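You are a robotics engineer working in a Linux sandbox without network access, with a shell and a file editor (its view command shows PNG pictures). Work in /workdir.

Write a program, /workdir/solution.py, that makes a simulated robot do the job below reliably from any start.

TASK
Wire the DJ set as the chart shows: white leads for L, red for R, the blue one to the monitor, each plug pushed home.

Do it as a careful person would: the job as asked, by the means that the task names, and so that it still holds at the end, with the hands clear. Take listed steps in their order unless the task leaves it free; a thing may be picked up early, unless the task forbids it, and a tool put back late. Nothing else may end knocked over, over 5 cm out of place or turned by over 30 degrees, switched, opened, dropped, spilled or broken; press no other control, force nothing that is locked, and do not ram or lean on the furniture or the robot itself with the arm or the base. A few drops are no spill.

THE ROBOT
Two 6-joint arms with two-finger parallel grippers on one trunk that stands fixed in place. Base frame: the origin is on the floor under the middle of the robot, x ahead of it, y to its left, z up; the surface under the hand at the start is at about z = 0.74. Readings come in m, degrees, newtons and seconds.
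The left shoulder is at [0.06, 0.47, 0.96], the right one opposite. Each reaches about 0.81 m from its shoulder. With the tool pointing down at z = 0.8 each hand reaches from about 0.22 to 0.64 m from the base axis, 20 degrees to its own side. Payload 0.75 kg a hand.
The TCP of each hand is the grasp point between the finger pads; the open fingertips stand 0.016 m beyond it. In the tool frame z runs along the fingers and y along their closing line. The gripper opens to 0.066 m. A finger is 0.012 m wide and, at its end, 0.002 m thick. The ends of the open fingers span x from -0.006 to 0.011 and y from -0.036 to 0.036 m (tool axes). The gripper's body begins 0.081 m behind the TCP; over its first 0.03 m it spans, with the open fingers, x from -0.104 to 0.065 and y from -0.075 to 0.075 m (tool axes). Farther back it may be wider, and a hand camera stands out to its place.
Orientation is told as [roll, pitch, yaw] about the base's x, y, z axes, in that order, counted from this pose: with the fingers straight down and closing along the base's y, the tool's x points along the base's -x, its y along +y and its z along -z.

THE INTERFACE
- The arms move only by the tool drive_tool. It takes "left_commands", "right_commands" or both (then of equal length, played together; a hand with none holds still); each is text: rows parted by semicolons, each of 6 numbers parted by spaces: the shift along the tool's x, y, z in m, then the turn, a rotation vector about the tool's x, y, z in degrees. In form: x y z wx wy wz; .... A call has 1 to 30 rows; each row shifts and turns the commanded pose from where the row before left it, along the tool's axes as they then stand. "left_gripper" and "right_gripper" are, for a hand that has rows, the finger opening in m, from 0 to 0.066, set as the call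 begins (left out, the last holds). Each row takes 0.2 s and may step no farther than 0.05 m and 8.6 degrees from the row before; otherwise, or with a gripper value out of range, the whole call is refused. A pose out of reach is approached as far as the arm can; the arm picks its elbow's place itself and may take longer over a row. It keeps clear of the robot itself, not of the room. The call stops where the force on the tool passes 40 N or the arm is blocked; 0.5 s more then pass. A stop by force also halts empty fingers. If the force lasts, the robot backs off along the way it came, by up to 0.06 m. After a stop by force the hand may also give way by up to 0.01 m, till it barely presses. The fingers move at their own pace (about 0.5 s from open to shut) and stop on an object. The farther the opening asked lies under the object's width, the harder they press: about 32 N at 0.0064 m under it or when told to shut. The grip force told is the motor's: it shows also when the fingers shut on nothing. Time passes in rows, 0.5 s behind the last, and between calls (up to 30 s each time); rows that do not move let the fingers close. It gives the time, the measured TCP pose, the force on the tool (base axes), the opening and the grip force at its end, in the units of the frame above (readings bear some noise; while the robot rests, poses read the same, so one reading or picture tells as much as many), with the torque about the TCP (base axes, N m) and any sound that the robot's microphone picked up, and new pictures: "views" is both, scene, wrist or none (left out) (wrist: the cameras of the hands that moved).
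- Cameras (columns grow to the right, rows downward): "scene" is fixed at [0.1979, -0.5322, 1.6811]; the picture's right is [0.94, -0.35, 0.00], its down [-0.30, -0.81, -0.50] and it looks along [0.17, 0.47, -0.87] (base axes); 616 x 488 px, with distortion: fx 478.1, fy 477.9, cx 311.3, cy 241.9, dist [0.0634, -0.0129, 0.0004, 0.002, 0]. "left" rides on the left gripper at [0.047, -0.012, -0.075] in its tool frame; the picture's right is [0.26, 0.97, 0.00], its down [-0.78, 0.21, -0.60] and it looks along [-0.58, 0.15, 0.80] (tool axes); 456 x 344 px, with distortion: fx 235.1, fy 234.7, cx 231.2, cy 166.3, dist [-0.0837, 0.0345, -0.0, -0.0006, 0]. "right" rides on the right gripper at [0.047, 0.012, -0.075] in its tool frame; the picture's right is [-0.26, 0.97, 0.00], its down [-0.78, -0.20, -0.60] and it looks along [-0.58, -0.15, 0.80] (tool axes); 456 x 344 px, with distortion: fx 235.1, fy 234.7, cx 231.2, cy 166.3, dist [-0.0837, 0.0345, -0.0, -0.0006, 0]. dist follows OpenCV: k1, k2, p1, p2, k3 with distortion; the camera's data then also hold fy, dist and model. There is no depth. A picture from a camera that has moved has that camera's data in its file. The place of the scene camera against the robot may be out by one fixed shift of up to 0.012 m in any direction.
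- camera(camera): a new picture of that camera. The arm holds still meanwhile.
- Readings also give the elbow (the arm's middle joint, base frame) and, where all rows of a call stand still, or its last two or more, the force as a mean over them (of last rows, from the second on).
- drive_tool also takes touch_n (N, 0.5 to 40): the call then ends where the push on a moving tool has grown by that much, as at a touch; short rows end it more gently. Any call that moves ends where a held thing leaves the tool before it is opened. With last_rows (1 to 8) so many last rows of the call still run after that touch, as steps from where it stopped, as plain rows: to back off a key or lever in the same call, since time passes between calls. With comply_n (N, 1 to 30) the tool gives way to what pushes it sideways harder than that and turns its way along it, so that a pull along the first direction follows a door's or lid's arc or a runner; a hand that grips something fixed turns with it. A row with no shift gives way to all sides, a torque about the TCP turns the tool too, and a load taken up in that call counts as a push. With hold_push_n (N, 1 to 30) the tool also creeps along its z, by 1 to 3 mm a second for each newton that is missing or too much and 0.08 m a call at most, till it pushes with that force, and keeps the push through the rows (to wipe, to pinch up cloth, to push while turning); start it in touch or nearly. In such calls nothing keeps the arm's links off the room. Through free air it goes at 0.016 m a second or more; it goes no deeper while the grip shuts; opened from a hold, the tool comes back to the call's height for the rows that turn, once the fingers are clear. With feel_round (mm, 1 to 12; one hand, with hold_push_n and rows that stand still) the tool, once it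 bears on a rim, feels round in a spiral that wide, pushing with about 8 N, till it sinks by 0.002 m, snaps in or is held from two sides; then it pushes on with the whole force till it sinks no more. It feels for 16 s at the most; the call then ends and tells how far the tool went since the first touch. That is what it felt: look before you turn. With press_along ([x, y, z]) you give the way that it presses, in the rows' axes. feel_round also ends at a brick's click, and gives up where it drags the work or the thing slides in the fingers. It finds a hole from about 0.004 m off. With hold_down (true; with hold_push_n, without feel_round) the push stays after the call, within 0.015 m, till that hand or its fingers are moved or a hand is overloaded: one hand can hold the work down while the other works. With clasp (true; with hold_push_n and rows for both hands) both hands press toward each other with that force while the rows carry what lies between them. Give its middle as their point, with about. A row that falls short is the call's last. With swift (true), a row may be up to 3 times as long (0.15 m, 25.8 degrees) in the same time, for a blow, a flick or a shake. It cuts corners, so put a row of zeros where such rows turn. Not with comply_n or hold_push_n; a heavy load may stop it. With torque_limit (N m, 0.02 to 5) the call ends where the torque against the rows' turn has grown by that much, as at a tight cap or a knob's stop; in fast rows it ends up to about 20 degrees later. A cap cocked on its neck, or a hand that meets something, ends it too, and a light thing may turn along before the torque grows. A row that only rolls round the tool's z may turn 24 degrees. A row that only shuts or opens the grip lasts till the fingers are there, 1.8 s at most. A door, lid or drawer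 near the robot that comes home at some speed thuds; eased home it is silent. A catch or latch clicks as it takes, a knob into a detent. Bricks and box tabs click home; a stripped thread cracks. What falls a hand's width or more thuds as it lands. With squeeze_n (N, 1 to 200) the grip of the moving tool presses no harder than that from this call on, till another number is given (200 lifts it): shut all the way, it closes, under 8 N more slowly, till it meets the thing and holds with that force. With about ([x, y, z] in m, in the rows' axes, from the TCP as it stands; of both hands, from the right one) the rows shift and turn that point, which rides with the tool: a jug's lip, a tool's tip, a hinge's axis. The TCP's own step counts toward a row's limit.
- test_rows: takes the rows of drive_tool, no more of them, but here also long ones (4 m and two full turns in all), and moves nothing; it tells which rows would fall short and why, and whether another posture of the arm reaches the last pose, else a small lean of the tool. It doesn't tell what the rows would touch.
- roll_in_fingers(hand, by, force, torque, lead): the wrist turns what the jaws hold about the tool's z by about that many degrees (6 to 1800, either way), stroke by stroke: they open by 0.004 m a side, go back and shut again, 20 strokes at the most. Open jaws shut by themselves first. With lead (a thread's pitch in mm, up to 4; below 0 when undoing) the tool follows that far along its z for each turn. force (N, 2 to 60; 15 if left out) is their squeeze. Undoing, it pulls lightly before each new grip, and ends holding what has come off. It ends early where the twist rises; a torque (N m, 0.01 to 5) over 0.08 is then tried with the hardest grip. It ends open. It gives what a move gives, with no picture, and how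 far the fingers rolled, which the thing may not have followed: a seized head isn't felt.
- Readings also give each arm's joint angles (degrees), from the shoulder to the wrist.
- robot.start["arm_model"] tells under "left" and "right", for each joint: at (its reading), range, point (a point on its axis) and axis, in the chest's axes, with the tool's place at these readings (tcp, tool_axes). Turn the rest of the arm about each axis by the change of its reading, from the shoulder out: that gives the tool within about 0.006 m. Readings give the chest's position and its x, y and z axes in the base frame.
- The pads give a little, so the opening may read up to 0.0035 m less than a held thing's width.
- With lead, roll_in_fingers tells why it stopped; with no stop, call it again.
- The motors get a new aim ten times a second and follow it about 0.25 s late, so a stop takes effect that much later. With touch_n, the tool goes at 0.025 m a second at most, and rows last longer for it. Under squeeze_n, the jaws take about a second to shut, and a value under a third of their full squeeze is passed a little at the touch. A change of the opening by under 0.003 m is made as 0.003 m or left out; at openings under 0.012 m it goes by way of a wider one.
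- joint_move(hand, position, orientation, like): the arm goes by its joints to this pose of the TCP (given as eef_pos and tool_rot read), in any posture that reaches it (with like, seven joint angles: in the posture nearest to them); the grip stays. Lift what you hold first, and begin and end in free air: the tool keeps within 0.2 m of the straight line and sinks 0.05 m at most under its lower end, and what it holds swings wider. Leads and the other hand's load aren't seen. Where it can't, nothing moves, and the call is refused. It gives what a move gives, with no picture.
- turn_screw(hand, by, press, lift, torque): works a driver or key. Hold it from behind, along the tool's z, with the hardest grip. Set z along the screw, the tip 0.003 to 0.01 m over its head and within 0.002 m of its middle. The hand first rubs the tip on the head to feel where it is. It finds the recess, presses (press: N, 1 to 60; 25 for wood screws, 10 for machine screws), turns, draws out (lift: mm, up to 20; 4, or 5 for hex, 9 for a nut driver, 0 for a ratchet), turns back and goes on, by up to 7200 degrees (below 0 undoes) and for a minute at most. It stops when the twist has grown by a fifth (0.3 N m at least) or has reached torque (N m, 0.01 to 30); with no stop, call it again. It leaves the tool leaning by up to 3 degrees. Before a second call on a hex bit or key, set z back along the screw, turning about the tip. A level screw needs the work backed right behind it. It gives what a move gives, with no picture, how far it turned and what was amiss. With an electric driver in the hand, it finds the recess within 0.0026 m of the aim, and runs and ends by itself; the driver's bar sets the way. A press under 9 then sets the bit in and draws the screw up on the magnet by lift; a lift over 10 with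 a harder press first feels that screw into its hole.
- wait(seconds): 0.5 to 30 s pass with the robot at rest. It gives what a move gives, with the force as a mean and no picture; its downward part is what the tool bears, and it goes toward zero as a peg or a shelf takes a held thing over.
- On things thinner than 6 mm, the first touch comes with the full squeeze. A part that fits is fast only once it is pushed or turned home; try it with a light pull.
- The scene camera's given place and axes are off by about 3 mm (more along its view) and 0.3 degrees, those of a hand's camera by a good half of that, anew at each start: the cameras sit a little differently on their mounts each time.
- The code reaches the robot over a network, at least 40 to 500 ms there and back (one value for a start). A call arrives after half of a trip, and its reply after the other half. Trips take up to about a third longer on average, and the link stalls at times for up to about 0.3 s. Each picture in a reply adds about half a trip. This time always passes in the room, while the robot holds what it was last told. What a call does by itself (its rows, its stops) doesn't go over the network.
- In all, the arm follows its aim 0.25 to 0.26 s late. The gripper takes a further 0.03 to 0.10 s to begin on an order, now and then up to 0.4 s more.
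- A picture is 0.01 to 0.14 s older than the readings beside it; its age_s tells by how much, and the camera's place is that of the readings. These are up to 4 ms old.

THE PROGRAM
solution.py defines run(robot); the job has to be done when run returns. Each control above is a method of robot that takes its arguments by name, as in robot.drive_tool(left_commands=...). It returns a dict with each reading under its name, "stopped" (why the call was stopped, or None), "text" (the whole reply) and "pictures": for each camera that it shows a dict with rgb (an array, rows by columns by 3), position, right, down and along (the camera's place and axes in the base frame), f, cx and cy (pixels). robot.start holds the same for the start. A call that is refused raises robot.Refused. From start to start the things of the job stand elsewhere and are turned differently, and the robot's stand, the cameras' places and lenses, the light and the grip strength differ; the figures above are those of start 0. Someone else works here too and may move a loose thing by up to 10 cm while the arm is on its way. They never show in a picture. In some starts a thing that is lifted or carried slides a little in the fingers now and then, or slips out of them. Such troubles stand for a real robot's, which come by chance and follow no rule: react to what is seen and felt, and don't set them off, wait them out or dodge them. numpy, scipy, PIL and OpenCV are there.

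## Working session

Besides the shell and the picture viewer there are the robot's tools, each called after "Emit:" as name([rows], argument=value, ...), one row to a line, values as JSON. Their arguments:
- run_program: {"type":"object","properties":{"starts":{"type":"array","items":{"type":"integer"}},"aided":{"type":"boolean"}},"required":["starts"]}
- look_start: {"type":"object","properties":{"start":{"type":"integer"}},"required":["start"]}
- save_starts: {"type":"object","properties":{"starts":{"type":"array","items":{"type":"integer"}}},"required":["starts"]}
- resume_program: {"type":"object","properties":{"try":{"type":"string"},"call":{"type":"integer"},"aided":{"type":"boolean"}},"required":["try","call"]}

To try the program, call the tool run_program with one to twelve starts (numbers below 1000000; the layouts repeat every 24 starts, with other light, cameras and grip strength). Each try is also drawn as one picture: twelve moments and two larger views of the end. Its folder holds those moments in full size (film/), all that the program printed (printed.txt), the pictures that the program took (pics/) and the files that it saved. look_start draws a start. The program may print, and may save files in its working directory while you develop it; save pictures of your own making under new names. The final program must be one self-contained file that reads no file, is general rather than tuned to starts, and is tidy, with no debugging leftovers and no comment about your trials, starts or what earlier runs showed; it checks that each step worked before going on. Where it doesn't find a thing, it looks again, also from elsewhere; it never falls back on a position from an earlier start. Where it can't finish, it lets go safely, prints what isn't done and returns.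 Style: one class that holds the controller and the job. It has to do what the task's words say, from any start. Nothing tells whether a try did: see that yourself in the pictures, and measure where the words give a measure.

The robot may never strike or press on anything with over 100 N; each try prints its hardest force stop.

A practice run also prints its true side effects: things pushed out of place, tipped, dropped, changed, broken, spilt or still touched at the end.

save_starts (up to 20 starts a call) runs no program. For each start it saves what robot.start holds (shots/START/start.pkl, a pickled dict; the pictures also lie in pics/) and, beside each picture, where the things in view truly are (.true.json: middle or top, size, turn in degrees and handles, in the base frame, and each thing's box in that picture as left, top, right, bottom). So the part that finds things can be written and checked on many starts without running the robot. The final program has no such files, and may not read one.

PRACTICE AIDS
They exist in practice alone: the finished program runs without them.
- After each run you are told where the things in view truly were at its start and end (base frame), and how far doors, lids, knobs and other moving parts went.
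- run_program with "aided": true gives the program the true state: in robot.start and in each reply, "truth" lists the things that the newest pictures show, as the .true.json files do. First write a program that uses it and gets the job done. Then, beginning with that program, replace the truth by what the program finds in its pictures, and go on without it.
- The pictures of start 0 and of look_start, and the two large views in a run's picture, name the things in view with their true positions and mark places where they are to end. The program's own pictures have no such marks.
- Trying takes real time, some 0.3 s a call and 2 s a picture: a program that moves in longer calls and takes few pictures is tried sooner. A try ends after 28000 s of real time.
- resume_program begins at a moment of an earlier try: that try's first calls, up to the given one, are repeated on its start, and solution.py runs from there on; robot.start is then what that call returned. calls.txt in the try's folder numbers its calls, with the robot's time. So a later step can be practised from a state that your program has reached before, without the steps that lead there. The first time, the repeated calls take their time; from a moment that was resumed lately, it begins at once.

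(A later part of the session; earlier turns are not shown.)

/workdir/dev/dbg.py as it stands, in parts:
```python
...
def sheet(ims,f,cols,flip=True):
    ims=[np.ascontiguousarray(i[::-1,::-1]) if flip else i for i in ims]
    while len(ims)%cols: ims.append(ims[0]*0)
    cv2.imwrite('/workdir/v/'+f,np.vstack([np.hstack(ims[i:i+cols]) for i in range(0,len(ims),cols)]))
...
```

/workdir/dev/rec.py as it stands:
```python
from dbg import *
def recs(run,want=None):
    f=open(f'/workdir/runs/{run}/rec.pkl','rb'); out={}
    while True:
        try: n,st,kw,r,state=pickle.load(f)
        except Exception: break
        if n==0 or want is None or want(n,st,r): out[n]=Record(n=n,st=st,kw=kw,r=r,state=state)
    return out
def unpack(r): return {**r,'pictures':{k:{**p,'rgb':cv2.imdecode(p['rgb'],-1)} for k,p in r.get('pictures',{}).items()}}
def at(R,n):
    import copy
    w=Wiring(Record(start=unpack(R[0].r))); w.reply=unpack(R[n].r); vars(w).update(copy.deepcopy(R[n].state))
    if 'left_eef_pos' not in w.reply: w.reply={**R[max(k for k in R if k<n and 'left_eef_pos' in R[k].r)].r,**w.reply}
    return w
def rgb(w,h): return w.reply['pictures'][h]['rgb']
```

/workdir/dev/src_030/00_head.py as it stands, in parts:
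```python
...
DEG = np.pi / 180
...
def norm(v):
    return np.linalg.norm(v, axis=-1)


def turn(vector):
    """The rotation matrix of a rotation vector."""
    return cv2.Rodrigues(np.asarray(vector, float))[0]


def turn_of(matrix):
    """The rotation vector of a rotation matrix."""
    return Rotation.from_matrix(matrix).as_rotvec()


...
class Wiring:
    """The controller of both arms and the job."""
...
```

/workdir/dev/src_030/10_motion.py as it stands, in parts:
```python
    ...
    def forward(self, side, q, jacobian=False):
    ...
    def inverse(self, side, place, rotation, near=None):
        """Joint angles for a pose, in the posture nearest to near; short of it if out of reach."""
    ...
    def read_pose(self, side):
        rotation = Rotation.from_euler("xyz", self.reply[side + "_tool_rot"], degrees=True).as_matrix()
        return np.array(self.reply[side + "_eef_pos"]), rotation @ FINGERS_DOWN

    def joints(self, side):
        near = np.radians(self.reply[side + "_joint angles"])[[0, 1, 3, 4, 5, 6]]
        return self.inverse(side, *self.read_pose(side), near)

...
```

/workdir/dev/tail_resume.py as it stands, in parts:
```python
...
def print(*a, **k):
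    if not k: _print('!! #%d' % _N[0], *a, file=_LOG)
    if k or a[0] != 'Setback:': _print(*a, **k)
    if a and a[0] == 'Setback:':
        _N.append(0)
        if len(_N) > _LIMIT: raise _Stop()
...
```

```bash
cd /workdir/dev; export OMP_NUM_THREADS=1; cat > t37.py <<'E'
from rec import *
R=recs('030_start22',lambda n,st,r:355<=n<=380)
for n in range(356,364):
    r=R[n]; print(n,r.st,{k:v for k,v in r.kw.items() if k!='views'},'t',r.r['clock'],r.r['right_joint angles']); print('   ',[l for l in r.r['text'].split('\n') if not any(l.startswith(k) for k in ('left','right_','chest','clock'))][:6])
ims=[]
for n in (360,364,365,366,378):
    w=at(R,n); ims.append((255*(rgb(w,'right')[...,::-1]/255)**.7).astype(np.uint8))
sheet(ims,'a.png',3)
E
python3 t37.py | cut -c1-700
```

```text
356 push_home>push {'right_commands': '-0.004235 -0.005012 0.001820 0.324504 -0.122252 0.424572;-0.004220 -0.005023 0.001832 0.325629 -0.121032 0.424201;0.000000 0.000000 0.000000 0.000000 0.000000 0.000000'} t 1045.6 [46.7, 49.5, 0.0, 65.3, -19.0, 51.7, 57.2]
    ["right joints allow a turn about the tool's z of: [110.0, -230.0]"]
357 push_home>push {'right_commands': '-0.001725 -0.000110 0.000676 0.002619 -0.017345 0.005466;-0.001719 -0.000122 0.000674 0.002189 -0.017105 0.005048;0.000000 0.000000 0.000000 0.000000 0.000000 0.000000'} t 1046.9 [46.5, 50.0, 0.0, 64.2, -19.0, 52.3, 56.8]
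    ["right joints allow a turn about the tool's z of: [110.0, -230.0]"]
358 push_home>push {'right_commands': '-0.001548 -0.000101 0.000608 0.002665 -0.015499 0.004926;-0.001542 -0.000111 0.000606 0.002302 -0.015292 0.004580;0.000000 0.000000 0.000000 0.000000 0.000000 0.000000'} t 1048.8 [46.5, 50.0, 0.0, 64.1, -18.9, 52.5, 56.9]
    ["right joints allow a turn about the tool's z of: [120.0, -230.0]"]
359 push_home>push {'right_commands': '-0.005225 -0.009495 0.004173 0.758402 0.026687 0.684444;-0.005175 -0.009489 0.004205 0.757245 0.033503 0.684446;0.000000 0.000000 0.000000 0.000000 0.000000 0.000000'} t 1050.1 [46.4, 50.1, 0.0, 64.0, -18.6, 52.5, 56.2]
    ["right joints allow a turn about the tool's z of: [110.0, -230.0]"]
360 push_home>ease_off {'right_commands': '0.018263 0.018790 -0.007420 -1.100020 0.784697 -1.793918;0.018470 0.018570 -0.007179 -1.071860 0.795402 -1.806959;0.018672 0.018348 -0.006935 -1.043483 0.805933 -1.819602;0.018868 0.018123 -0.006690 -1.014896 0.816289 -1.831843'} t 1051.7 [46.6, 50.0, 0.0, 63.9, -18.9, 52.9, 56.3]
    ["right joints allow a turn about the tool's z of: [120.0, -230.0]"]
361 release>grip {'right_commands': '0.000000 0.000000 0.000000 0.000000 0.000000 0.000000;0.000000 0.000000 0.000000 0.000000 0.000000 0.000000;0.000000 0.000000 0.000000 0.000000 0.000000 0.000000', 'right_gripper': 0.026} t 1053.6 [48.6, 50.0, 0.0, 64.2, -18.1, 54.2, 56.2]
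    ["right joints allow a turn about the tool's z of: [120.0, -230.0]"]
362 release>move {'right_commands': '0.007603 0.016161 -0.027701 -0.557251 0.480978 -1.398387;-0.002516 0.001114 -0.009760 -0.072028 0.009494 -0.128756;0.006412 -0.002637 -0.006677 0.670353 0.736899 -0.232929;0.000403 0.000099 -0.010537 -0.004230 0.029937 0.144234;0.000403 0.000099 -0.010532 -0.027698 0.013975 0.078649;-0.006084 0.003789 -0.017171 -0.674270 -0.621466 -0.205568;-0.001164 0.000232 -0.012749 0.001135 0.038075 -0.035014;-0.001161 0.000225 -0.012744 -0.032681 0.023854 -0.025777;-0.001162 0.000227 -0.012738 -0.066594 0.009924 -0.016925;0.000000 0.000000 0.000000 0.000000 0.000000 0.000000'} t 1056.3 [57.8, 40.2, 0.0, 62.7, -13.9, 67.4, 54.2]
    ["right joints allow a turn about the tool's z of: [120.0, -230.0]"]
363 let_go>anchor {'hand': 'right', 'position': [0.39944378966174643, -0.014264566849104144, 0.8919999955030945], 'orientation': [-0.6000000000000542, -16.399999999999974, 7.9000000000000465], 'like': [57.8, 40.2, 0.0, 62.7, -13.9, 67.4, 54.2]} t 1057.4 [57.8, 40.6, 0.0, 62.7, -13.8, 67.4, 54.2]
    []
```

View /workdir/v/a.png

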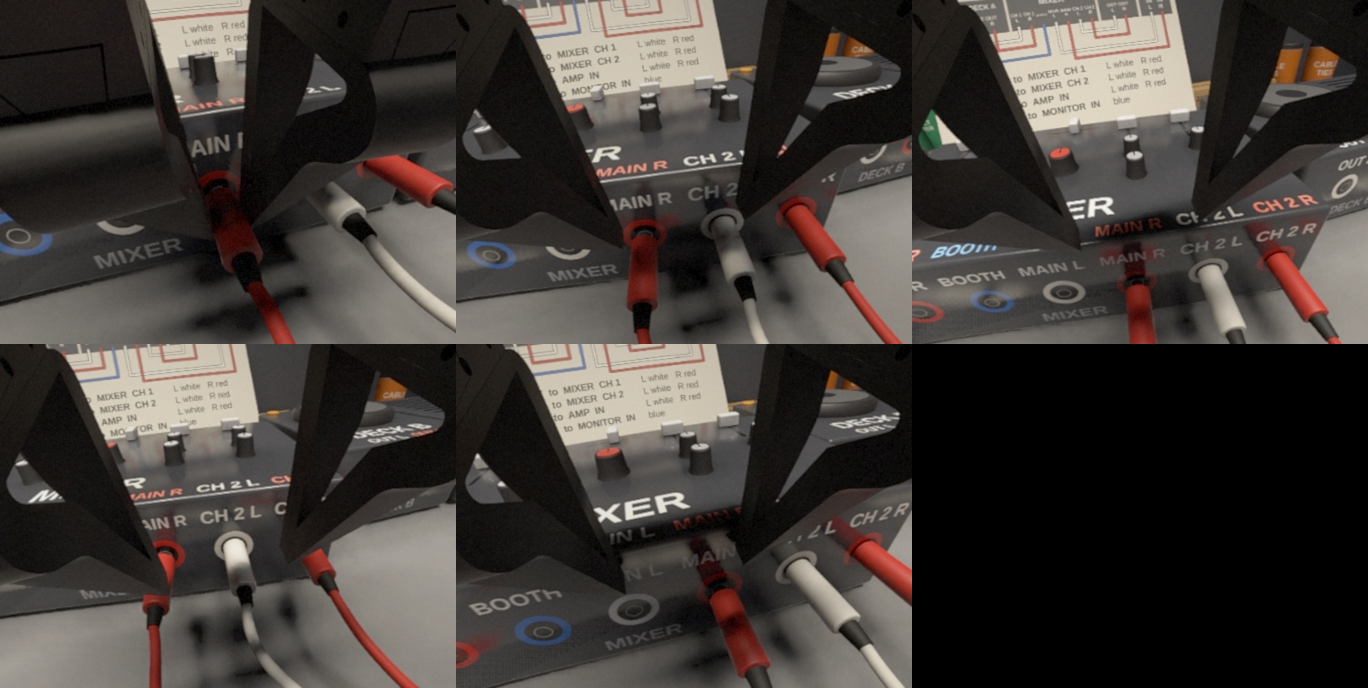

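```bash
cd /workdir/dev; export OMP_NUM_THREADS=1; cat > t38.py <<'E'
from rec import *
import glob,sys,re
R=recs('030_start22',lambda n,st,r:n==358); print(R[358].r['text']); print({k:v for k,v in R[358].r.items() if k not in('text','pictures') and not k.startswith(('left','right','chest'))})
for d in sorted(glob.glob('../runs/030_*')+glob.glob('../runs/029_*')):
    run=d.split('/')[-1]; R=recs(run,lambda n,st,r:st.endswith('push') or st.endswith('ease_off')); w=Wiring(Record(start=unpack(R[0].r))); seq=[]
    for n in sorted(R)[1:]:
        r=R[n]
        if n+1 not in R or not r.st.endswith('push'): continue
        side='left' if 'left_commands' in r.kw else 'right'; w.arms=r.state['arms']; w.reply=r.r; arm=w.arms[side]
        p,Rm=w.forward(side,arm.command)
        for row in r.kw[side+'_commands'].split(';'):
            v=np.array(row.split(),float); p=p+Rm@v[:3]; Rm=Rm@turn(v[3:]*DEG)
        q=w.inverse(side,p,Rm,w.joints(side)); pm,Rr=w.read_pose(side); dq=(q-w.joints(side))/DEG
        F=r.r[side+'_wrist_force']; dt=r.r['clock']-R[n-1].r['clock'] if n-1 in R else 0
        if r.r['stopped'] or norm(p-pm)>.075: print(run,n,r.st[:5],side[0],'y%.0f'%(pm[1]*1e3),'off %.0f'%(1e3*norm(p-pm)),'rot %.1f'%(norm(turn_of(Rm@Rr.T))/DEG),dq.round(1),'F',np.round(F),'dt %.1f'%dt,(r.r['stopped'] or '')[:60],r.r.get('heard') or '')
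E
python3 t38.py | sed 's/  */ /g' | cut -c1-200 > o38.txt; head -28 o38.txt | cut -c1-160; wc -l o38.txt; grep -c stopped o38.txt
```

```text
clock: 1048.8
left_eef_pos: [0.2459, 0.4379, 0.9977]
left_tool_rot: [3.9, 16.1, 0.4]
left_wrist_force: [-0.2, 0.0, 0.5]
left_moment: [0.03, 0.02, 0.01]
left_opening: 0.0659
left_gripper_force: 0.0
left_joint angles: [10.6, -19.8, 0.0, 123.9, -0.8, 92.4, 10.5]
left_elbow: [0.0151, 0.4782, 1.2622]
right_eef_pos: [0.5047, -0.076, 0.798]
right_tool_rot: [0.5, -21.0, -0.7]
right_wrist_force: [-9.1, -8.3, -2.3]
right_moment: [0.1, -0.02, 0.05]
right_opening: 0.0125
right_gripper_force: 32.8
right_joint angles: [46.5, 50.0, 0.0, 64.1, -18.9, 52.5, 56.9]
right_elbow: [0.2449, -0.275, 1.107]
right joints allow a turn about the tool's z of: [120.0, -230.0]
chest position: [-0.0001, 0.0002, 0.9599]
chest axes: [[1.0, 0.0, 0.0], [0.0, 1.0, 0.0], [0.0, 0.0, 1.0]]
{'stopped': None, 'clock': 1048.8, 'truth': [{'name': 'white lead', 'centre': [0.392, -0.32, 0.754], 'corners': [[0.381, -0.564, 0.747], [0.381, -0.564, 0.747],
029_start10 391 push_ l y122 off 80 rot 7.1 [-6.8 -1.2 -2.2 -2.8 -0.7 -0. ] F [-30. -4. -2.] dt 1.2 
029_start10 392 push_ l y122 off 80 rot 7.3 [-6.7 -1.6 -1.7 -2.7 -1. 0.2] F [-35. 1. -3.] dt 1.3 
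029_start10 393 push_ l y122 off 81 rot 7.2 [-6.8 -1.4 -2.1 -2.5 -0.8 -0.1] F [-32. -1. -3.] dt 1.2 snap
029_start13 340 push_ l y66 off 85 rot 7.7 [-7. -1.3 -1.3 -2.8 -0.4 0.4] F [-27. -1. -2.] dt 1.2 
029_start13 341 push_ l y66 off 86 rot 7.6 [-7. -1.4 -1.2 -2.6 -0.5 0.3] F [-30. 2. -2.] dt 1.3 
029_start13 342 push_ l y66 off 87 rot 7.7 [-7.1 -1.2 -1.6 -2.5 -0.4 0.3] F [-30. 2. -2.] dt 1.2 
029_start13 343 push_ l y66 off 87 rot 7.8 [-7.1 -1.3 -1.4 -2.5 -0.4 0.4] F [-29. 2. -2.] dt 1.3 
87 o38.txt
18
```

```bash
cd /workdir/dev; sed -n '29,200p' o38.txt | sed 's/^0\(..\)_start/\1:/; s/stopped in row/S/; s/ (.* hand): the arm//; s/push_/p/' | cut -c1-125
```

```text
29:13 344 p l y66 off 87 rot 7.8 [-7.2 -1.4 -1.2 -2.4 -0.6 0.3] F [-34. 3. -1.] dt 1.2 snap
29:19 413 p r y10 off 81 rot 6.9 [-6.3 -1.7 0.3 -2.8 -1.4 0.8] F [-22. 1. -1.] dt 1.1 
29:19 414 p r y10 off 81 rot 6.9 [-6.3 -1.6 0.1 -2.6 -1.2 0.7] F [-23. -2. -1.] dt 1.3 
29:19 415 p r y10 off 82 rot 7.0 [-6.4 -1.6 -0. -2.4 -1. 0.7] F [-25. -4. -2.] dt 1.3 
29:19 416 p r y10 off 83 rot 7.2 [-6.5 -1.7 0.2 -2.4 -1.4 0.8] F [-29. -6. -0.] dt 1.1 snap
29:4 342 p r y-34 off 91 rot 7.3 [-7.6 -0.4 -2.1 -2.1 -0.4 -0.3] F [-1. -1. -0.] dt 1.5 S 3 was blocked; the comm 
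29:9 259 p r y-29 off 90 rot 7.3 [-7.5 -0.6 -1.6 -2.6 -0.7 -0.1] F [ 0. -1. -1.] dt 1.5 S 3 was blocked; the comm 
29:9 273 check r y-27 off 79 rot 6.5 [-6.6 -1. -1.2 -2.6 -0.3 0.1] F [-30. -3. -0.] dt 1.4 
29:9 274 check r y-27 off 93 rot 7.7 [-7.9 -1. -1.2 -3.1 -0.3 0.2] F [2. 2. 1.] dt 1.3 S 3 was blocked; the comm 
30:0 367 p l y21 off 84 rot 7.3 [-6.7 -1.7 -0.9 -2.1 -1. 0.4] F [-29. 2. -3.] dt 1.5 
30:0 368 p l y21 off 84 rot 7.3 [-6.8 -1.7 -1. -1.7 -0.9 0.2] F [-29. 2. -1.] dt 1.4 
30:0 369 p l y21 off 84 rot 7.2 [-6.8 -1.8 -0.8 -1.5 -1. 0.1] F [-29. 3. -1.] dt 1.5 snap
30:0 398 p r y-36 off 86 rot 7.4 [-7. -1.4 -1. -2.9 -1.3 0.4] F [-31. 0. -1.] dt 1.4 
30:0 399 p r y-36 off 96 rot 8.3 [-7.8 -1.4 -1.2 -3.2 -1.4 0.4] F [-2. -1. 2.] dt 1.5 S 3 was blocked; the comm 
30:0 415 check r y-36 off 80 rot 6.6 [-6.6 -1.1 -1.8 -2.6 -0.3 -0.2] F [-31. -5. -1.] dt 1.4 
30:0 416 check r y-36 off 97 rot 8.0 [-8.2 -1. -1.8 -3. -0.2 -0.1] F [-1. -3. -0.] dt 1.5 S 3 was blocked; the comm 
30:0 430 check r y-36 off 87 rot 7.2 [-7.2 -1.3 -1.4 -2.9 -0.6 0.1] F [-33. -5. -1.] dt 1.4 
30:0 431 check r y-36 off 99 rot 8.3 [-8.4 -1.2 -1.5 -3.2 -0.6 0.2] F [-4. -4. -2.] dt 1.4 S 3 was blocked; the comm 
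30:1 318 p r y-19 off 36 rot 3.8 [-2.5 -0.6 -0.3 -2. -1.7 0.9] F [3. 1. 6.] dt 1.7 S 3 (right hand): the held thing left the 
30:12 632 p r y8 off 80 rot 6.5 [-6.8 -1.6 -0.1 -2.1 -1.8 -0.1] F [-27. -1. 1.] dt 1.5 
30:12 633 p r y8 off 92 rot 7.6 [-7.8 -1.9 -0.1 -2.4 -2. -0. ] F [-32. -4. -2.] dt 1.4 
30:12 634 p r y6 off 105 rot 8.5 [-9. -1.3 -0.6 -2.7 -1.8 -0. ] F [ -5. -10. -2.] dt 1.4 S 3 was blocked; the comm 
30:12 649 check l y13 off 76 rot 6.3 [-6.5 -1.4 -1. -2.4 -0.4 -0.1] F [-26. 0. -1.] dt 1.5 
30:12 650 check l y13 off 86 rot 6.9 [-7.5 -1.3 -1. -2.7 -0.7 -0.4] F [ 2. -2. -0.] dt 1.9 S 3 was blocked; the comma 
30:12 666 check l y13 off 76 rot 6.2 [-6.4 -1.1 -1.2 -2.8 -0.5 -0.1] F [-29. 3. -1.] dt 1.5 
30:12 667 check l y13 off 90 rot 7.3 [-7.8 -1.1 -0.8 -3.2 -0.8 -0. ] F [ 2. -4. -0.] dt 1.6 S 3 was blocked; the comma 
30:16 391 p r y-43 off 76 rot 6.4 [-6.2 -1. -1.7 -1.6 -0.6 -0.1] F [-30. -2. -0.] dt 1.3 
30:16 392 p r y-43 off 88 rot 7.4 [-7.4 -1.2 -1.5 -1.7 -0.8 -0.3] F [-31. -1. -0.] dt 1.2 
30:16 393 p r y-44 off 99 rot 8.4 [-8.4 -1.1 -1.9 -1.7 -1. -0.3] F [-4. -6. -3.] dt 1.2 S 3 was blocked; the comm 
30:16 408 check r y-43 off 80 rot 6.6 [-6.7 -1.5 -1. -2.8 -0.3 0.2] F [-31. -2. -1.] dt 1.3 
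30:16 409 check r y-44 off 91 rot 7.4 [-7.8 -1.3 -1.3 -2.9 -0.2 -0. ] F [-2. -8. -2.] dt 1.4 S 3 was blocked; the comm 
30:16 423 check r y-43 off 85 rot 7.4 [-7.3 -1.4 -1. -2.3 0.2 0.3] F [-27. 2. -0.] dt 1.2 
30:16 424 check r y-44 off 95 rot 8.1 [-8.1 -1.4 -1.6 -2.9 -0.1 0.3] F [-5. -8. -3.] dt 1.3 S 3 was blocked; the comm 
30:21 429 p r y-31 off 80 rot 6.3 [-6.5 -0.6 -2.6 -2.2 0.1 -0.6] F [-23. 6. 1.] dt 1.3 
30:21 430 p r y-30 off 80 rot 6.5 [-6.3 -1.1 -2.5 -1.9 -0.3 -0.7] F [-22. 4. -4.] dt 1.4 
30:21 431 p r y-31 off 82 rot 6.5 [-6.4 -0.7 -3.4 -1.6 0.4 -1. ] F [-31. -6. -2.] dt 1.2 
30:21 432 p r y-30 off 82 rot 6.7 [-6.4 -0.9 -3. -1.9 0. -0.7] F [-32. -5. -3.] dt 1.3 
30:21 434 p r y-31 off 83 rot 6.7 [-6.3 -0.6 -4. -1.7 0.6 -0.9] F [-29. -2. -7.] dt 1.6 
30:21 435 p r y-31 off 91 rot 7.3 [-7.4 -0.3 -3.3 -2. 0.3 -0.6] F [-30. -2. -1.] dt 1.3 snap
30:22 355 p r y-76 off 76 rot 6.8 [-6.2 -0.6 -2.1 -3.1 -1. 0.3] F [-30. -3. -1.] dt 1.3 
30:22 356 p r y-76 off 86 rot 7.4 [-7.4 -0.9 -1.8 -2.6 -0.8 0.1] F [-29. -0. -1.] dt 1.4 
30:22 357 p r y-76 off 87 rot 7.6 [-7.5 -1. -1.6 -2.4 -1.1 0.1] F [-32. -0. -2.] dt 1.3 
30:22 358 p r y-76 off 90 rot 7.5 [-7.7 -0.5 -2.5 -2.4 -0.9 -0.4] F [-9. -8. -2.] dt 1.9 
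30:22 359 p r y-76 off 110 rot 9.4 [-9.6 -0.3 -2.2 -3.2 -0.8 0.3] F [-9. 3. 3.] dt 1.3 
30:3 645 p r y-376 off 27 rot 5.7 [-0.4 -0.7 -0.9 -7.7 1. 7.1] F [-3. -1. 4.] dt 1.5 S 3 (right hand): the force on the tool 
30:7 342 p r y-22 off 83 rot 6.7 [-6.7 -1.3 -1.6 -2. -0.3 -0.4] F [-22. 4. -1.] dt 1.3 
30:7 343 p r y-22 off 85 rot 6.9 [-6.9 -0.9 -2.4 -1.9 -0. -0.5] F [-30. -4. -2.] dt 1.2 
30:7 344 p r y-21 off 86 rot 7.0 [-7. -0.8 -2.5 -1.7 -0. -0.6] F [-31. -4. -2.] dt 1.3 
30:7 345 p r y-21 off 101 rot 7.9 [-8.4 -0.8 -2.1 -2. -0.2 -0.7] F [ 1. -0. -2.] dt 1.3 S 3 was blocked; the comm 
30:7 359 check r y-20 off 75 rot 6.3 [-5.8 -1.7 -1.5 -2.7 -0.4 -0.1] F [-24. 1. -2.] dt 1.3 snap
30:8 399 p r y-85 off 81 rot 7.0 [-6.7 -0.3 -3. -2.7 -0.1 -0.1] F [-28. 3. -0.] dt 1.4 
30:8 400 p r y-85 off 84 rot 7.2 [-6.9 -0.5 -3.1 -2.8 -0.5 -0.2] F [-29. 2. -1.] dt 1.5 
30:8 401 p r y-84 off 88 rot 7.6 [-7.2 -0.6 -3.3 -2.9 -0.6 -0.4] F [-37. -5. -2.] dt 1.4 
30:8 416 check r y-85 off 75 rot 6.6 [-6.1 -0.8 -3. -2.9 -0.3 -0.3] F [-32. -2. -2.] dt 1.5 
30:8 417 check r y-85 off 85 rot 7.3 [-7.1 -0.6 -3. -2.9 -0.3 -0.2] F [-33. 1. -2.] dt 1.4 
30:8 418 check r y-87 off 90 rot 7.9 [-7.5 -0.3 -3.7 -3.2 -0.3 -0.1] F [-2. -4. -0.] dt 1.6 S 3 was blocked; the comm 
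30:8 434 check r y-85 off 81 rot 7.2 [-6.8 -1.5 -1.3 -3. -1.1 0.1] F [-31. 1. -2.] dt 1.5 
30:8 435 check r y-84 off 87 rot 7.6 [-7.4 -1.5 -1.5 -3.1 -1.2 0. ] F [-34. 1. -2.] dt 1.4 
30:8 436 check r y-86 off 91 rot 8.1 [-7.7 -1.1 -2.2 -3.4 -1.1 0.1] F [-5. -7. -0.] dt 1.5 S 3 was blocked; the comm 
```

```bash
cd /workdir; cat src/00_head.py src/10_motion.py
```

```text
"""Wire a DJ set: seven leads, fourteen plugs, two arms.

The hand cameras find the sockets and the plugs and calibrate the arms on them.  First each lead
is drawn out to the side of its outer device, which shows its other plug and leaves that before
the mixer.  Then the mixer's plugs go in, and last the outer ones, so that no loop falls on a loose
plug.  Each plug is measured in the fingers, lined up by sight and pushed until it snaps home.
Lengths are in m, forces in N, angles in radians unless a name says degrees.
"""
import itertools
from types import SimpleNamespace as Record

import cv2
import numpy as np
from scipy.linalg import block_diag
from scipy.optimize import linear_sum_assignment
from scipy.spatial import ConvexHull
from scipy.spatial.transform import Rotation

SIDES = ("left", "right")
OUTWARD = {"left": 1, "right": -1}
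OTHER = {"left": "right", "right": "left"}
COLOURS = ("white", "red", "blue")
BRIGHT, SEEN = 3, 4  # Picture layers after those of the three colours.
X, Y, Z = np.eye(3)
DEG = np.pi / 180
FINGERS_DOWN = np.diag([-1.0, 1.0, -1.0])

TABLE, TABLE_HALF = 0.74, 0.65
PLATFORM_EDGE, PLATFORM_TOP = 0.185, 0.837  # The plate that carries the arms.
SOCKET_HEIGHT = 0.785
RING_RADIUS, RING_HALF_WIDTH = 0.010525, 0.002025
BLUR = 0.006  # The least angle that half the width of a line seems to take up.
# Places along the row count from the mixer's middle to the left; loose devices may stand askew.
DEVICES = {name: Record(along=along, half=half, top=top, loose=loose) for name, along, half, top, loose in (
    ("monitor", 0.388, 0.055, 0.915, True),
    ("deck A", 0.245, 0.075, 0.826, False),
    ("mixer", 0.0, 0.16, 0.826, False),
    ("deck B", -0.245, 0.075, 0.826, False),
    ("amp", -0.3955, 0.065, 0.826, True))}
SOCKETS = {name: Record(colour=colour, device=device, along=along) for name, colour, device, along in (
    ("MONITOR IN", "blue", "monitor", 0.388),
    ("DECK A OUT L", "white", "deck A", 0.2675),
    ("DECK A OUT R", "red", "deck A", 0.2225),
    ("CH 1 L", "white", "mixer", 0.135),
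    ("CH 1 R", "red", "mixer", 0.09),
    ("BOOTH", "blue", "mixer", 0.045),
    ("MAIN L", "white", "mixer", 0.0),
    ("MAIN R", "red", "mixer", -0.045),
    ("CH 2 L", "white", "mixer", -0.09),
    ("CH 2 R", "red", "mixer", -0.135),
    ("DECK B OUT L", "white", "deck B", -0.2225),
    ("DECK B OUT R", "red", "deck B", -0.2675),
    ("AMP IN L", "white", "amp", -0.373),
    ("AMP IN R", "red", "amp", -0.418))}
# The chart: each lead's outer socket and its socket on the mixer.
CHART = (("DECK A OUT L", "CH 1 L"), ("DECK A OUT R", "CH 1 R"),
         ("DECK B OUT L", "CH 2 L"), ("DECK B OUT R", "CH 2 R"),
         ("AMP IN L", "MAIN L"), ("AMP IN R", "MAIN R"), ("MONITOR IN", "BOOTH"))
MATE = {**dict(CHART), **{inner: outer for outer, inner in CHART}}
GOES = {name: "left" if SOCKETS[outer].along > 0 else "right" for outer, inner in CHART for name in (outer, inner)}
# Which of the leads of its colour a socket gets, counted from the robot, so that few cords cross.
LANE = {"MONITOR IN": 0, "DECK A OUT R": 0, "AMP IN R": 1, "DECK B OUT R": 2,
        "AMP IN L": 0, "DECK A OUT L": 1, "DECK B OUT L": 2}
DRAWN = {"left": 0.575, "right": 0.595}  # How far from the mixer's middle an outer plug may lie.

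# A plug along its axis, from the middle of its coloured body toward the tip.
CONE_END, BODY_HALF, PIN_TIP = -0.0285, 0.0178, 0.0473
BODY_RADIUS, PIN_RADIUS, CORD_RADIUS = 0.0067, 0.0031, 0.0025
HOME = BODY_HALF - PIN_TIP  # The gap between tip and face when the plug is home.
LEAD_LENGTH, LEAD_SPAN = 0.565, 0.547  # Between the bodies of a taut lead, and of one lying loose.
HANG = 13  # Centimetres of cord between a socket and the table.
HALO = {"white": 0.002, "red": 0.0007, "blue": 0.0004}  # How much nearer than it is a held plug looks.
GRIP_AT, SHOVE_AT = -0.005, -0.029  # Where the pads hold the body, and where they lie behind it.

# Corners of the finger at positive y, from its pad's plane, and the pad's middle, in tool axes.
FINGER = np.array([[10, 0, 17], [10, 3, 17], [-1, 0, 16], [-1, 3, 16], [21, 7, -36], [20, 23, -34],
                   [27, 12, -55], [27, 24, -55], [-32, 9, -55], [-32, 24, -55],
                   [8, 5, -62], [18, 10, -70], [18, 24, -70], [-36, 10, -78], [-36, 24, -78]]) / 1000
PAD = np.array([0.0045, 0.0, 0.011])
# Corners at positive y of the hand's rail, bracket, camera and wrist, in mm.
HAND_PARTS = (
    [(x, y, z) for x, y in ((-24, 76), (24, 76), (-38, 40), (34, 40)) for z in (-81, -112)],
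    [(-104, 24, -95), (-62, 24, -112), (-72, 24, -140), (-114, 24, -123)],
    [(x, 25, z) for x in (36, 65) for z in (-66, -97)],
    [(x, 35, z) for x in (-35, 35) for z in (-112, -230)])

# Joints from the shoulder out: stiffness (N m / rad), play from friction, sag, limits.
STIFFNESS = np.array([2.1, 4.5, 5.7, 2.0, 3.4, 2.0]) / DEG
PLAY = np.array([0.17, 0.95, 0.5, 0.25, 0.25, 0.22]) * DEG
SAG = np.array([0.0, -0.8, -0.2, 0.0, 0.0, 0.0]) * DEG
LOWEST = np.array([-110, -90, 34, -130, 10, -172]) * DEG
HIGHEST = np.array([110, 69, 170, 130, 125, 172]) * DEG

# Poses of the left hand for looking (x, y, z, heading and tilt in degrees); the right one mirrors them.
CALIBRATION_TOUR = ((0.33, 0.12, 0.92, 0, 20), (0.36, 0.17, 0.9, 40, 20), (0.35, 0.25, 0.92, -70, 15),
                    (0.33, 0.28, 0.92, 0, 15), (0.33, 0.44, 0.95, 0, 5), (0.33, 0.33, 0.92, 80, 15))
SURVEYS = (((0.23, 0.46, 1.0, 0, -18), (0.23, 0.28, 1.0, 0, -18), (0.23, 0.1, 1.0, 0, -18)),
           ((0.33, 0.5, 0.98, 0, -22), (0.33, 0.34, 0.98, 0, -22), (0.33, 0.18, 0.98, 0, -22),
            (0.3, 0.04, 0.98, -20, -15)),
           ((0.33, 0.45, 0.96, -80, -10), (0.35, 0.3, 0.94, -80, -5), (0.33, 0.15, 0.94, -80, 0),
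            (0.3, 0.12, 0.94, 70, -5)))


def unit(v):
    return v / np.linalg.norm(v, axis=-1, keepdims=True)


def norm(v):
    return np.linalg.norm(v, axis=-1)


def turn(vector):
    """The rotation matrix of a rotation vector."""
    return cv2.Rodrigues(np.asarray(vector, float))[0]


def turn_of(matrix):
    """The rotation vector of a rotation matrix."""
    return Rotation.from_matrix(matrix).as_rotvec()


def level(heading):
    """The level unit vector with this heading."""
    return np.array([np.cos(heading), np.sin(heading), 0.0])


def heading_of(v):
    return np.arctan2(v[1], v[0])


def attitude(heading, tilt, roll=0.0):
    """Tool axes over a level plug: fingers tilted toward its tip, then rolled round it."""
    return turn(Z * heading) @ turn(X * roll) @ turn(-Y * tilt) @ FINGERS_DOWN


def lattice(xs, ys, zs):
    return np.stack(np.meshgrid(xs, ys, zs, indexing="ij"), -1)


def wireframe(corners):
    """Points along the edges of the convex hull of these corners."""
    edges = {pair for face in ConvexHull(corners).simplices for pair in itertools.combinations(sorted(face), 2)}
    return np.vstack([np.linspace(corners[a], corners[b], int(norm(corners[a] - corners[b]) / 0.008) + 2)
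                      for a, b in sorted(edges)])


class Wiring:
    """The controller of both arms and the job."""

    def __init__(self, robot):
        self.robot = robot
        self.reply = robot.start
        self.arms = {side: self.build_arm(side) for side in SIDES}
        for side in SIDES:
            self.arms[side].command = self.joints(side)
        self.finger_shape = wireframe(FINGER)
        self.hand_shape = np.vstack([wireframe(np.vstack([part, np.multiply(part, [1, -1, 1])]) / 1000)
                                     for part in HAND_PARTS])
        self.devices = {}
        self.state = dict.fromkeys(SOCKETS, "empty")  # Then "in", "home" and at last "checked".
        self.checks = dict.fromkeys(SOCKETS, 0)
        self.plugs = {name: Record(socket=name, colour=socket.colour, centre=None, axis=None, seen=False, sought=False,
                                   laid=False, caught=None, tries=0, draws=0, balks=0, misgrips=0, tugs=0, shifts=0)
                      for name, socket in SOCKETS.items()}
        self.overview, self.surveyed = [], False
        self.snapped = False

    # ---- Kinematics ----

    def build_arm(self, side):
        model = self.robot.start["arm_model"][side]
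        used = [0, 1, 3, 4, 5, 6]
        chest = np.array(self.robot.start["chest position"])
        q = np.radians(model["at"])[used]
        points, axes = np.array(model["point"])[used] + chest, np.array(model["axis"])[used]
        shoulder, elbow, wrist = points[1], points[2], points[4]
        tool = Rotation.from_matrix(np.array(model["tool_axes"]).T).as_matrix()
        signs = np.sign([axes[0, 2], 1, 1, axes[3] @ (wrist - elbow), 1, axes[5] @ tool[:, 2]])
        frames = self.frames(q * signs)
        picture = self.robot.start["pictures"][side]
        place, rotation = self.read_pose(side)
        camera = rotation.T @ np.column_stack([picture[k] for k in ("right", "down", "along")])
        return Record(
            signs=signs, stops=np.radians(np.add(model["range"], [0.3, -0.3]))[used].T,
            shoulder=shoulder, upper=frames[1].T @ (elbow - shoulder),
            fore=norm(wrist - elbow), hand=tool.T @ (model["tcp"] + chest - wrist),
            flange=frames[5].T @ tool,
            mount=(rotation.T @ (picture["position"] - place), Rotation.from_matrix(camera).as_matrix()),
            offset=np.zeros(6), mount_shift=np.zeros(3), mount_turn=np.zeros(3),
            sag=SAG.copy(), play=PLAY.copy(), command=None, adrift=True, opening=0.066, held=None)

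    @staticmethod
    def frames(a):
        """The axes of the links for the signed joint angles a."""
        steps = (Z * a[0], Y * a[1], Y * (a[2] - np.pi / 2), X * a[3], Y * a[4], X * a[5])
        return list(itertools.accumulate(map(turn, steps), np.matmul))

    def forward(self, side, q, jacobian=False):
        arm = self.arms[side]
        f = self.frames(q * arm.signs)
        elbow = arm.shoulder + f[1] @ arm.upper
        wrist = elbow + f[2][:, 0] * arm.fore
        rotation = f[5] @ arm.flange
        place = wrist + rotation @ arm.hand
        if not jacobian:
            return place, rotation
        axes = np.array([m[:, k] for m, k in zip(f, (2, 1, 1, 0, 1, 0))]) * arm.signs[:, None]
        pivots = np.array([arm.shoulder, arm.shoulder, elbow, wrist, wrist, wrist])
        return np.vstack([np.cross(axes, place - pivots).T, axes.T])

    def inverse(self, side, place, rotation, near=None):
        """Joint angles for a pose, in the posture nearest to near; short of it if out of reach."""
        arm = self.arms[side]
        reach = place - rotation @ arm.hand - arm.shoulder
        upper, span = norm(arm.upper), norm(reach)
        bend = np.arccos(np.clip((span**2 - upper**2 - arm.fore**2) / (2 * upper * arm.fore), -1, 1))
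        lean = (np.arctan2(norm(reach[:2]), reach[2])
                - np.arctan2(arm.fore * np.sin(bend), upper + arm.fore * np.cos(bend)))
        kink = np.arctan2(arm.upper[0], arm.upper[2])
        base = [heading_of(reach), lean - kink, bend + kink]
        m = self.frames(base + [0, 0, 0])[2].T @ rotation @ arm.flange.T
        wrist = np.array([np.arctan2(m[1, 0], -m[2, 0]), np.arccos(np.clip(m[0, 0], -1, 1)),
                          np.arctan2(m[0, 1], m[0, 2])])
        q = np.r_[base, wrist] * arm.signs
        if near is None:
            return q
        flipped = q * [1, 1, 1, 1, -1, 1] + [0, 0, 0, np.pi, 0, np.pi]
        options = [near + (o - near + np.pi) % (2 * np.pi) - np.pi for o in (q, flipped)]
        return min(options, key=lambda o: norm(o - near))

    def read_pose(self, side):
        rotation = Rotation.from_euler("xyz", self.reply[side + "_tool_rot"], degrees=True).as_matrix()
        return np.array(self.reply[side + "_eef_pos"]), rotation @ FINGERS_DOWN

    def joints(self, side):
        near = np.radians(self.reply[side + "_joint angles"])[[0, 1, 3, 4, 5, 6]]
        return self.inverse(side, *self.read_pose(side), near)

    def pose(self, side):
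        """The calibrated pose of the tool."""
        return self.forward(side, self.joints(side) + self.arms[side].offset)

    def solve(self, side, place, rotation):
        """The joint readings at which the tool truly has this pose."""
        return self.inverse(side, np.asarray(place, float), rotation) - self.arms[side].offset

    def margin(self, side, place, rotation):
        """How far the joints stay from their limits and singular postures, in degrees."""
        q = self.solve(side, place, rotation)
        return np.minimum(q - LOWEST, HIGHEST - q).min() / DEG

    # ---- Motion ----

    def route(self, side, goals, step):
        """Joint readings along straight lines of the tool through the goal poses."""
        offset = self.arms[side].offset
        q, path = self.joints(side), []
        for place, rotation in goals:
            goal, begin = self.solve(side, place, rotation), q
            start, end = self.forward(side, begin + offset)[0], self.forward(side, goal + offset)[0]
            count = int(max(norm(end - start) / step, np.abs(goal - begin).max() / (7 * DEG))) + 1
            for share in np.arange(1, count + 1) / count:
                q = begin + (goal - begin) * share
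                for _ in range(3):
                    miss = start + (end - start) * share - self.forward(side, q + offset)[0]
                    lever = self.forward(side, q + offset, True)[:3, :3]
                    q = q + np.r_[np.linalg.solve(lever.T @ lever + 1e-4 * np.eye(3), lever.T @ miss), 0, 0, 0]
                path.append(q)
        return path

    def slack(self, side, q):
        """The joints' sag and play in a posture; those of the shoulder grow with the reach."""
        arm, (place, rotation) = self.arms[side], self.forward(side, q)
        load = np.eye(6)[1] * (norm((place - rotation @ arm.hand - arm.shoulder)[:2]) - 0.35)
        return arm.sag - 4.4 * DEG * load, arm.play + 1.85 * DEG * load

    def lead_ahead(self, side, path):
        """Commands that make the soft joints follow a path, and each joint's last direction."""
        before = self.joints(side)
        sag, play = self.slack(side, before)
        lead = np.clip((self.arms[side].command - before - sag) / play, -1, 1)
        commands, run = [], np.zeros(6)
        for q in path:
            change = q - before
            run = np.where(run * change > 0, run + change, change)
            lead = np.clip(lead + change / (0.03 * DEG), -1, 1)
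            sag, play = self.slack(side, q)
            commands.append(q + sag + play * lead)
            before = q
        return commands, run

    def rows(self, side, commands):
        """The commands as (row text, command) pairs, each within the limits of a row."""
        rows, last = [], self.arms[side].command
        place, rotation = self.forward(side, last)
        waiting = list(np.clip(commands, *self.arms[side].stops))
        while waiting:
            new_place, new_rotation = self.forward(side, waiting[0])
            shift, twist = rotation.T @ (new_place - place), turn_of(rotation.T @ new_rotation) / DEG
            if norm(shift) > 0.049 or norm(twist) > 8.4:
                waiting.insert(0, (last + waiting[0]) / 2)
                continue
            last, place, rotation = waiting.pop(0), new_place, new_rotation
            rows.append((" ".join(f"{v:.6f}" for v in (*shift, *twist)), last))
        return rows

    def send(self, commands, opening=None, look=False, **options):
        """Play joint commands on one or both arms; True if nothing stopped them."""
        rows = {side: self.rows(side, c) for side, c in commands.items()}
        count = max(map(len, rows.values()))
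        for side, own in rows.items():
            own += [("0 0 0 0 0 0", own[-1][1])] * (count - len(own))
            if opening is not None:
                self.arms[side].opening = options[side + "_gripper"] = opening
        for first in range(0, count, 30):
            parts = {side: own[first:first + 30] for side, own in rows.items()}
            texts = {side + "_commands": ";".join(text for text, _ in part) for side, part in parts.items()}
            if look and first + 30 >= count:
                options["views"] = "wrist"
            self.reply = self.robot.drive_tool(**texts, **options)
            self.snapped |= "snap" in str(self.reply.get("heard"))
            for side, part in parts.items():
                rebased = any(words in self.reply["text"] for words in ("measured one", side + " hand out of reach"))
                self.arms[side].command = self.joints(side) if rebased else part[-1][1]
                self.arms[side].adrift |= rebased or bool(self.reply["stopped"])
            if self.reply["stopped"]:
                return False
        return True

    def move(self, goals, step=0.04, **options):
        """Move one or both tools through poses in free air, learning the joints' sag and play."""
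        plans = {side: self.lead_ahead(side, self.route(side, poses, step)) for side, poses in goals.items()}
        arrived = self.send({side: plan[0] + plan[0][-1:] for side, plan in plans.items()}, **options)
        for side, (_, run) in plans.items():
            self.check_grip(side)
            if not arrived:
                raise RuntimeError(self.reply["stopped"])
            arm, q = self.arms[side], self.joints(side)
            (sag, play), sense = self.slack(side, q), np.sign(run) * (np.abs(run) > 0.25 * DEG)
            surprise = arm.command - q - sag - play * sense
            if np.abs(surprise).max() > 5 * DEG:
                arm.command, arm.adrift = q, True
            surprise = np.clip(surprise, -0.6 * DEG, 0.6 * DEG) * np.abs(sense) * (not arm.adrift)
            arm.sag += 0.35 * surprise
            arm.play = np.clip(arm.play + 0.2 * surprise * sense, 0.4 * PLAY, 2.5 * PLAY)

    def feel(self, side, poses, step, **options):
        """Move a tool through poses where it may touch something."""
        commands, _ = self.lead_ahead(side, self.route(side, poses, step))
        if not self.send({side: commands + commands[-1:]}, **options):
            raise RuntimeError(self.reply["stopped"])
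        self.check_grip(side)

    def grip(self, side, opening, **options):
        self.send({side: [self.arms[side].command] * 3}, opening, **options)

    def check_grip(self, side):
        if self.arms[side].held and self.reply[side + "_opening"] < 0.004:
            raise RuntimeError("a plug slipped out of the %s hand" % side)

    def anchor(self, side):
        """Command the present pose outright, since rows only add to what was commanded before."""
        arm = self.arms[side]
        place, rotation = self.forward(side, arm.command)
        angles = Rotation.from_matrix(rotation @ FINGERS_DOWN).as_euler("xyz", degrees=True)
        self.reply = self.robot.joint_move(hand=side, position=place.tolist(), orientation=angles.tolist(),
                                           like=self.reply[side + "_joint angles"])
        arm.adrift = "measured one" in self.reply["text"]
        if arm.adrift:
            arm.command = self.joints(side)
```

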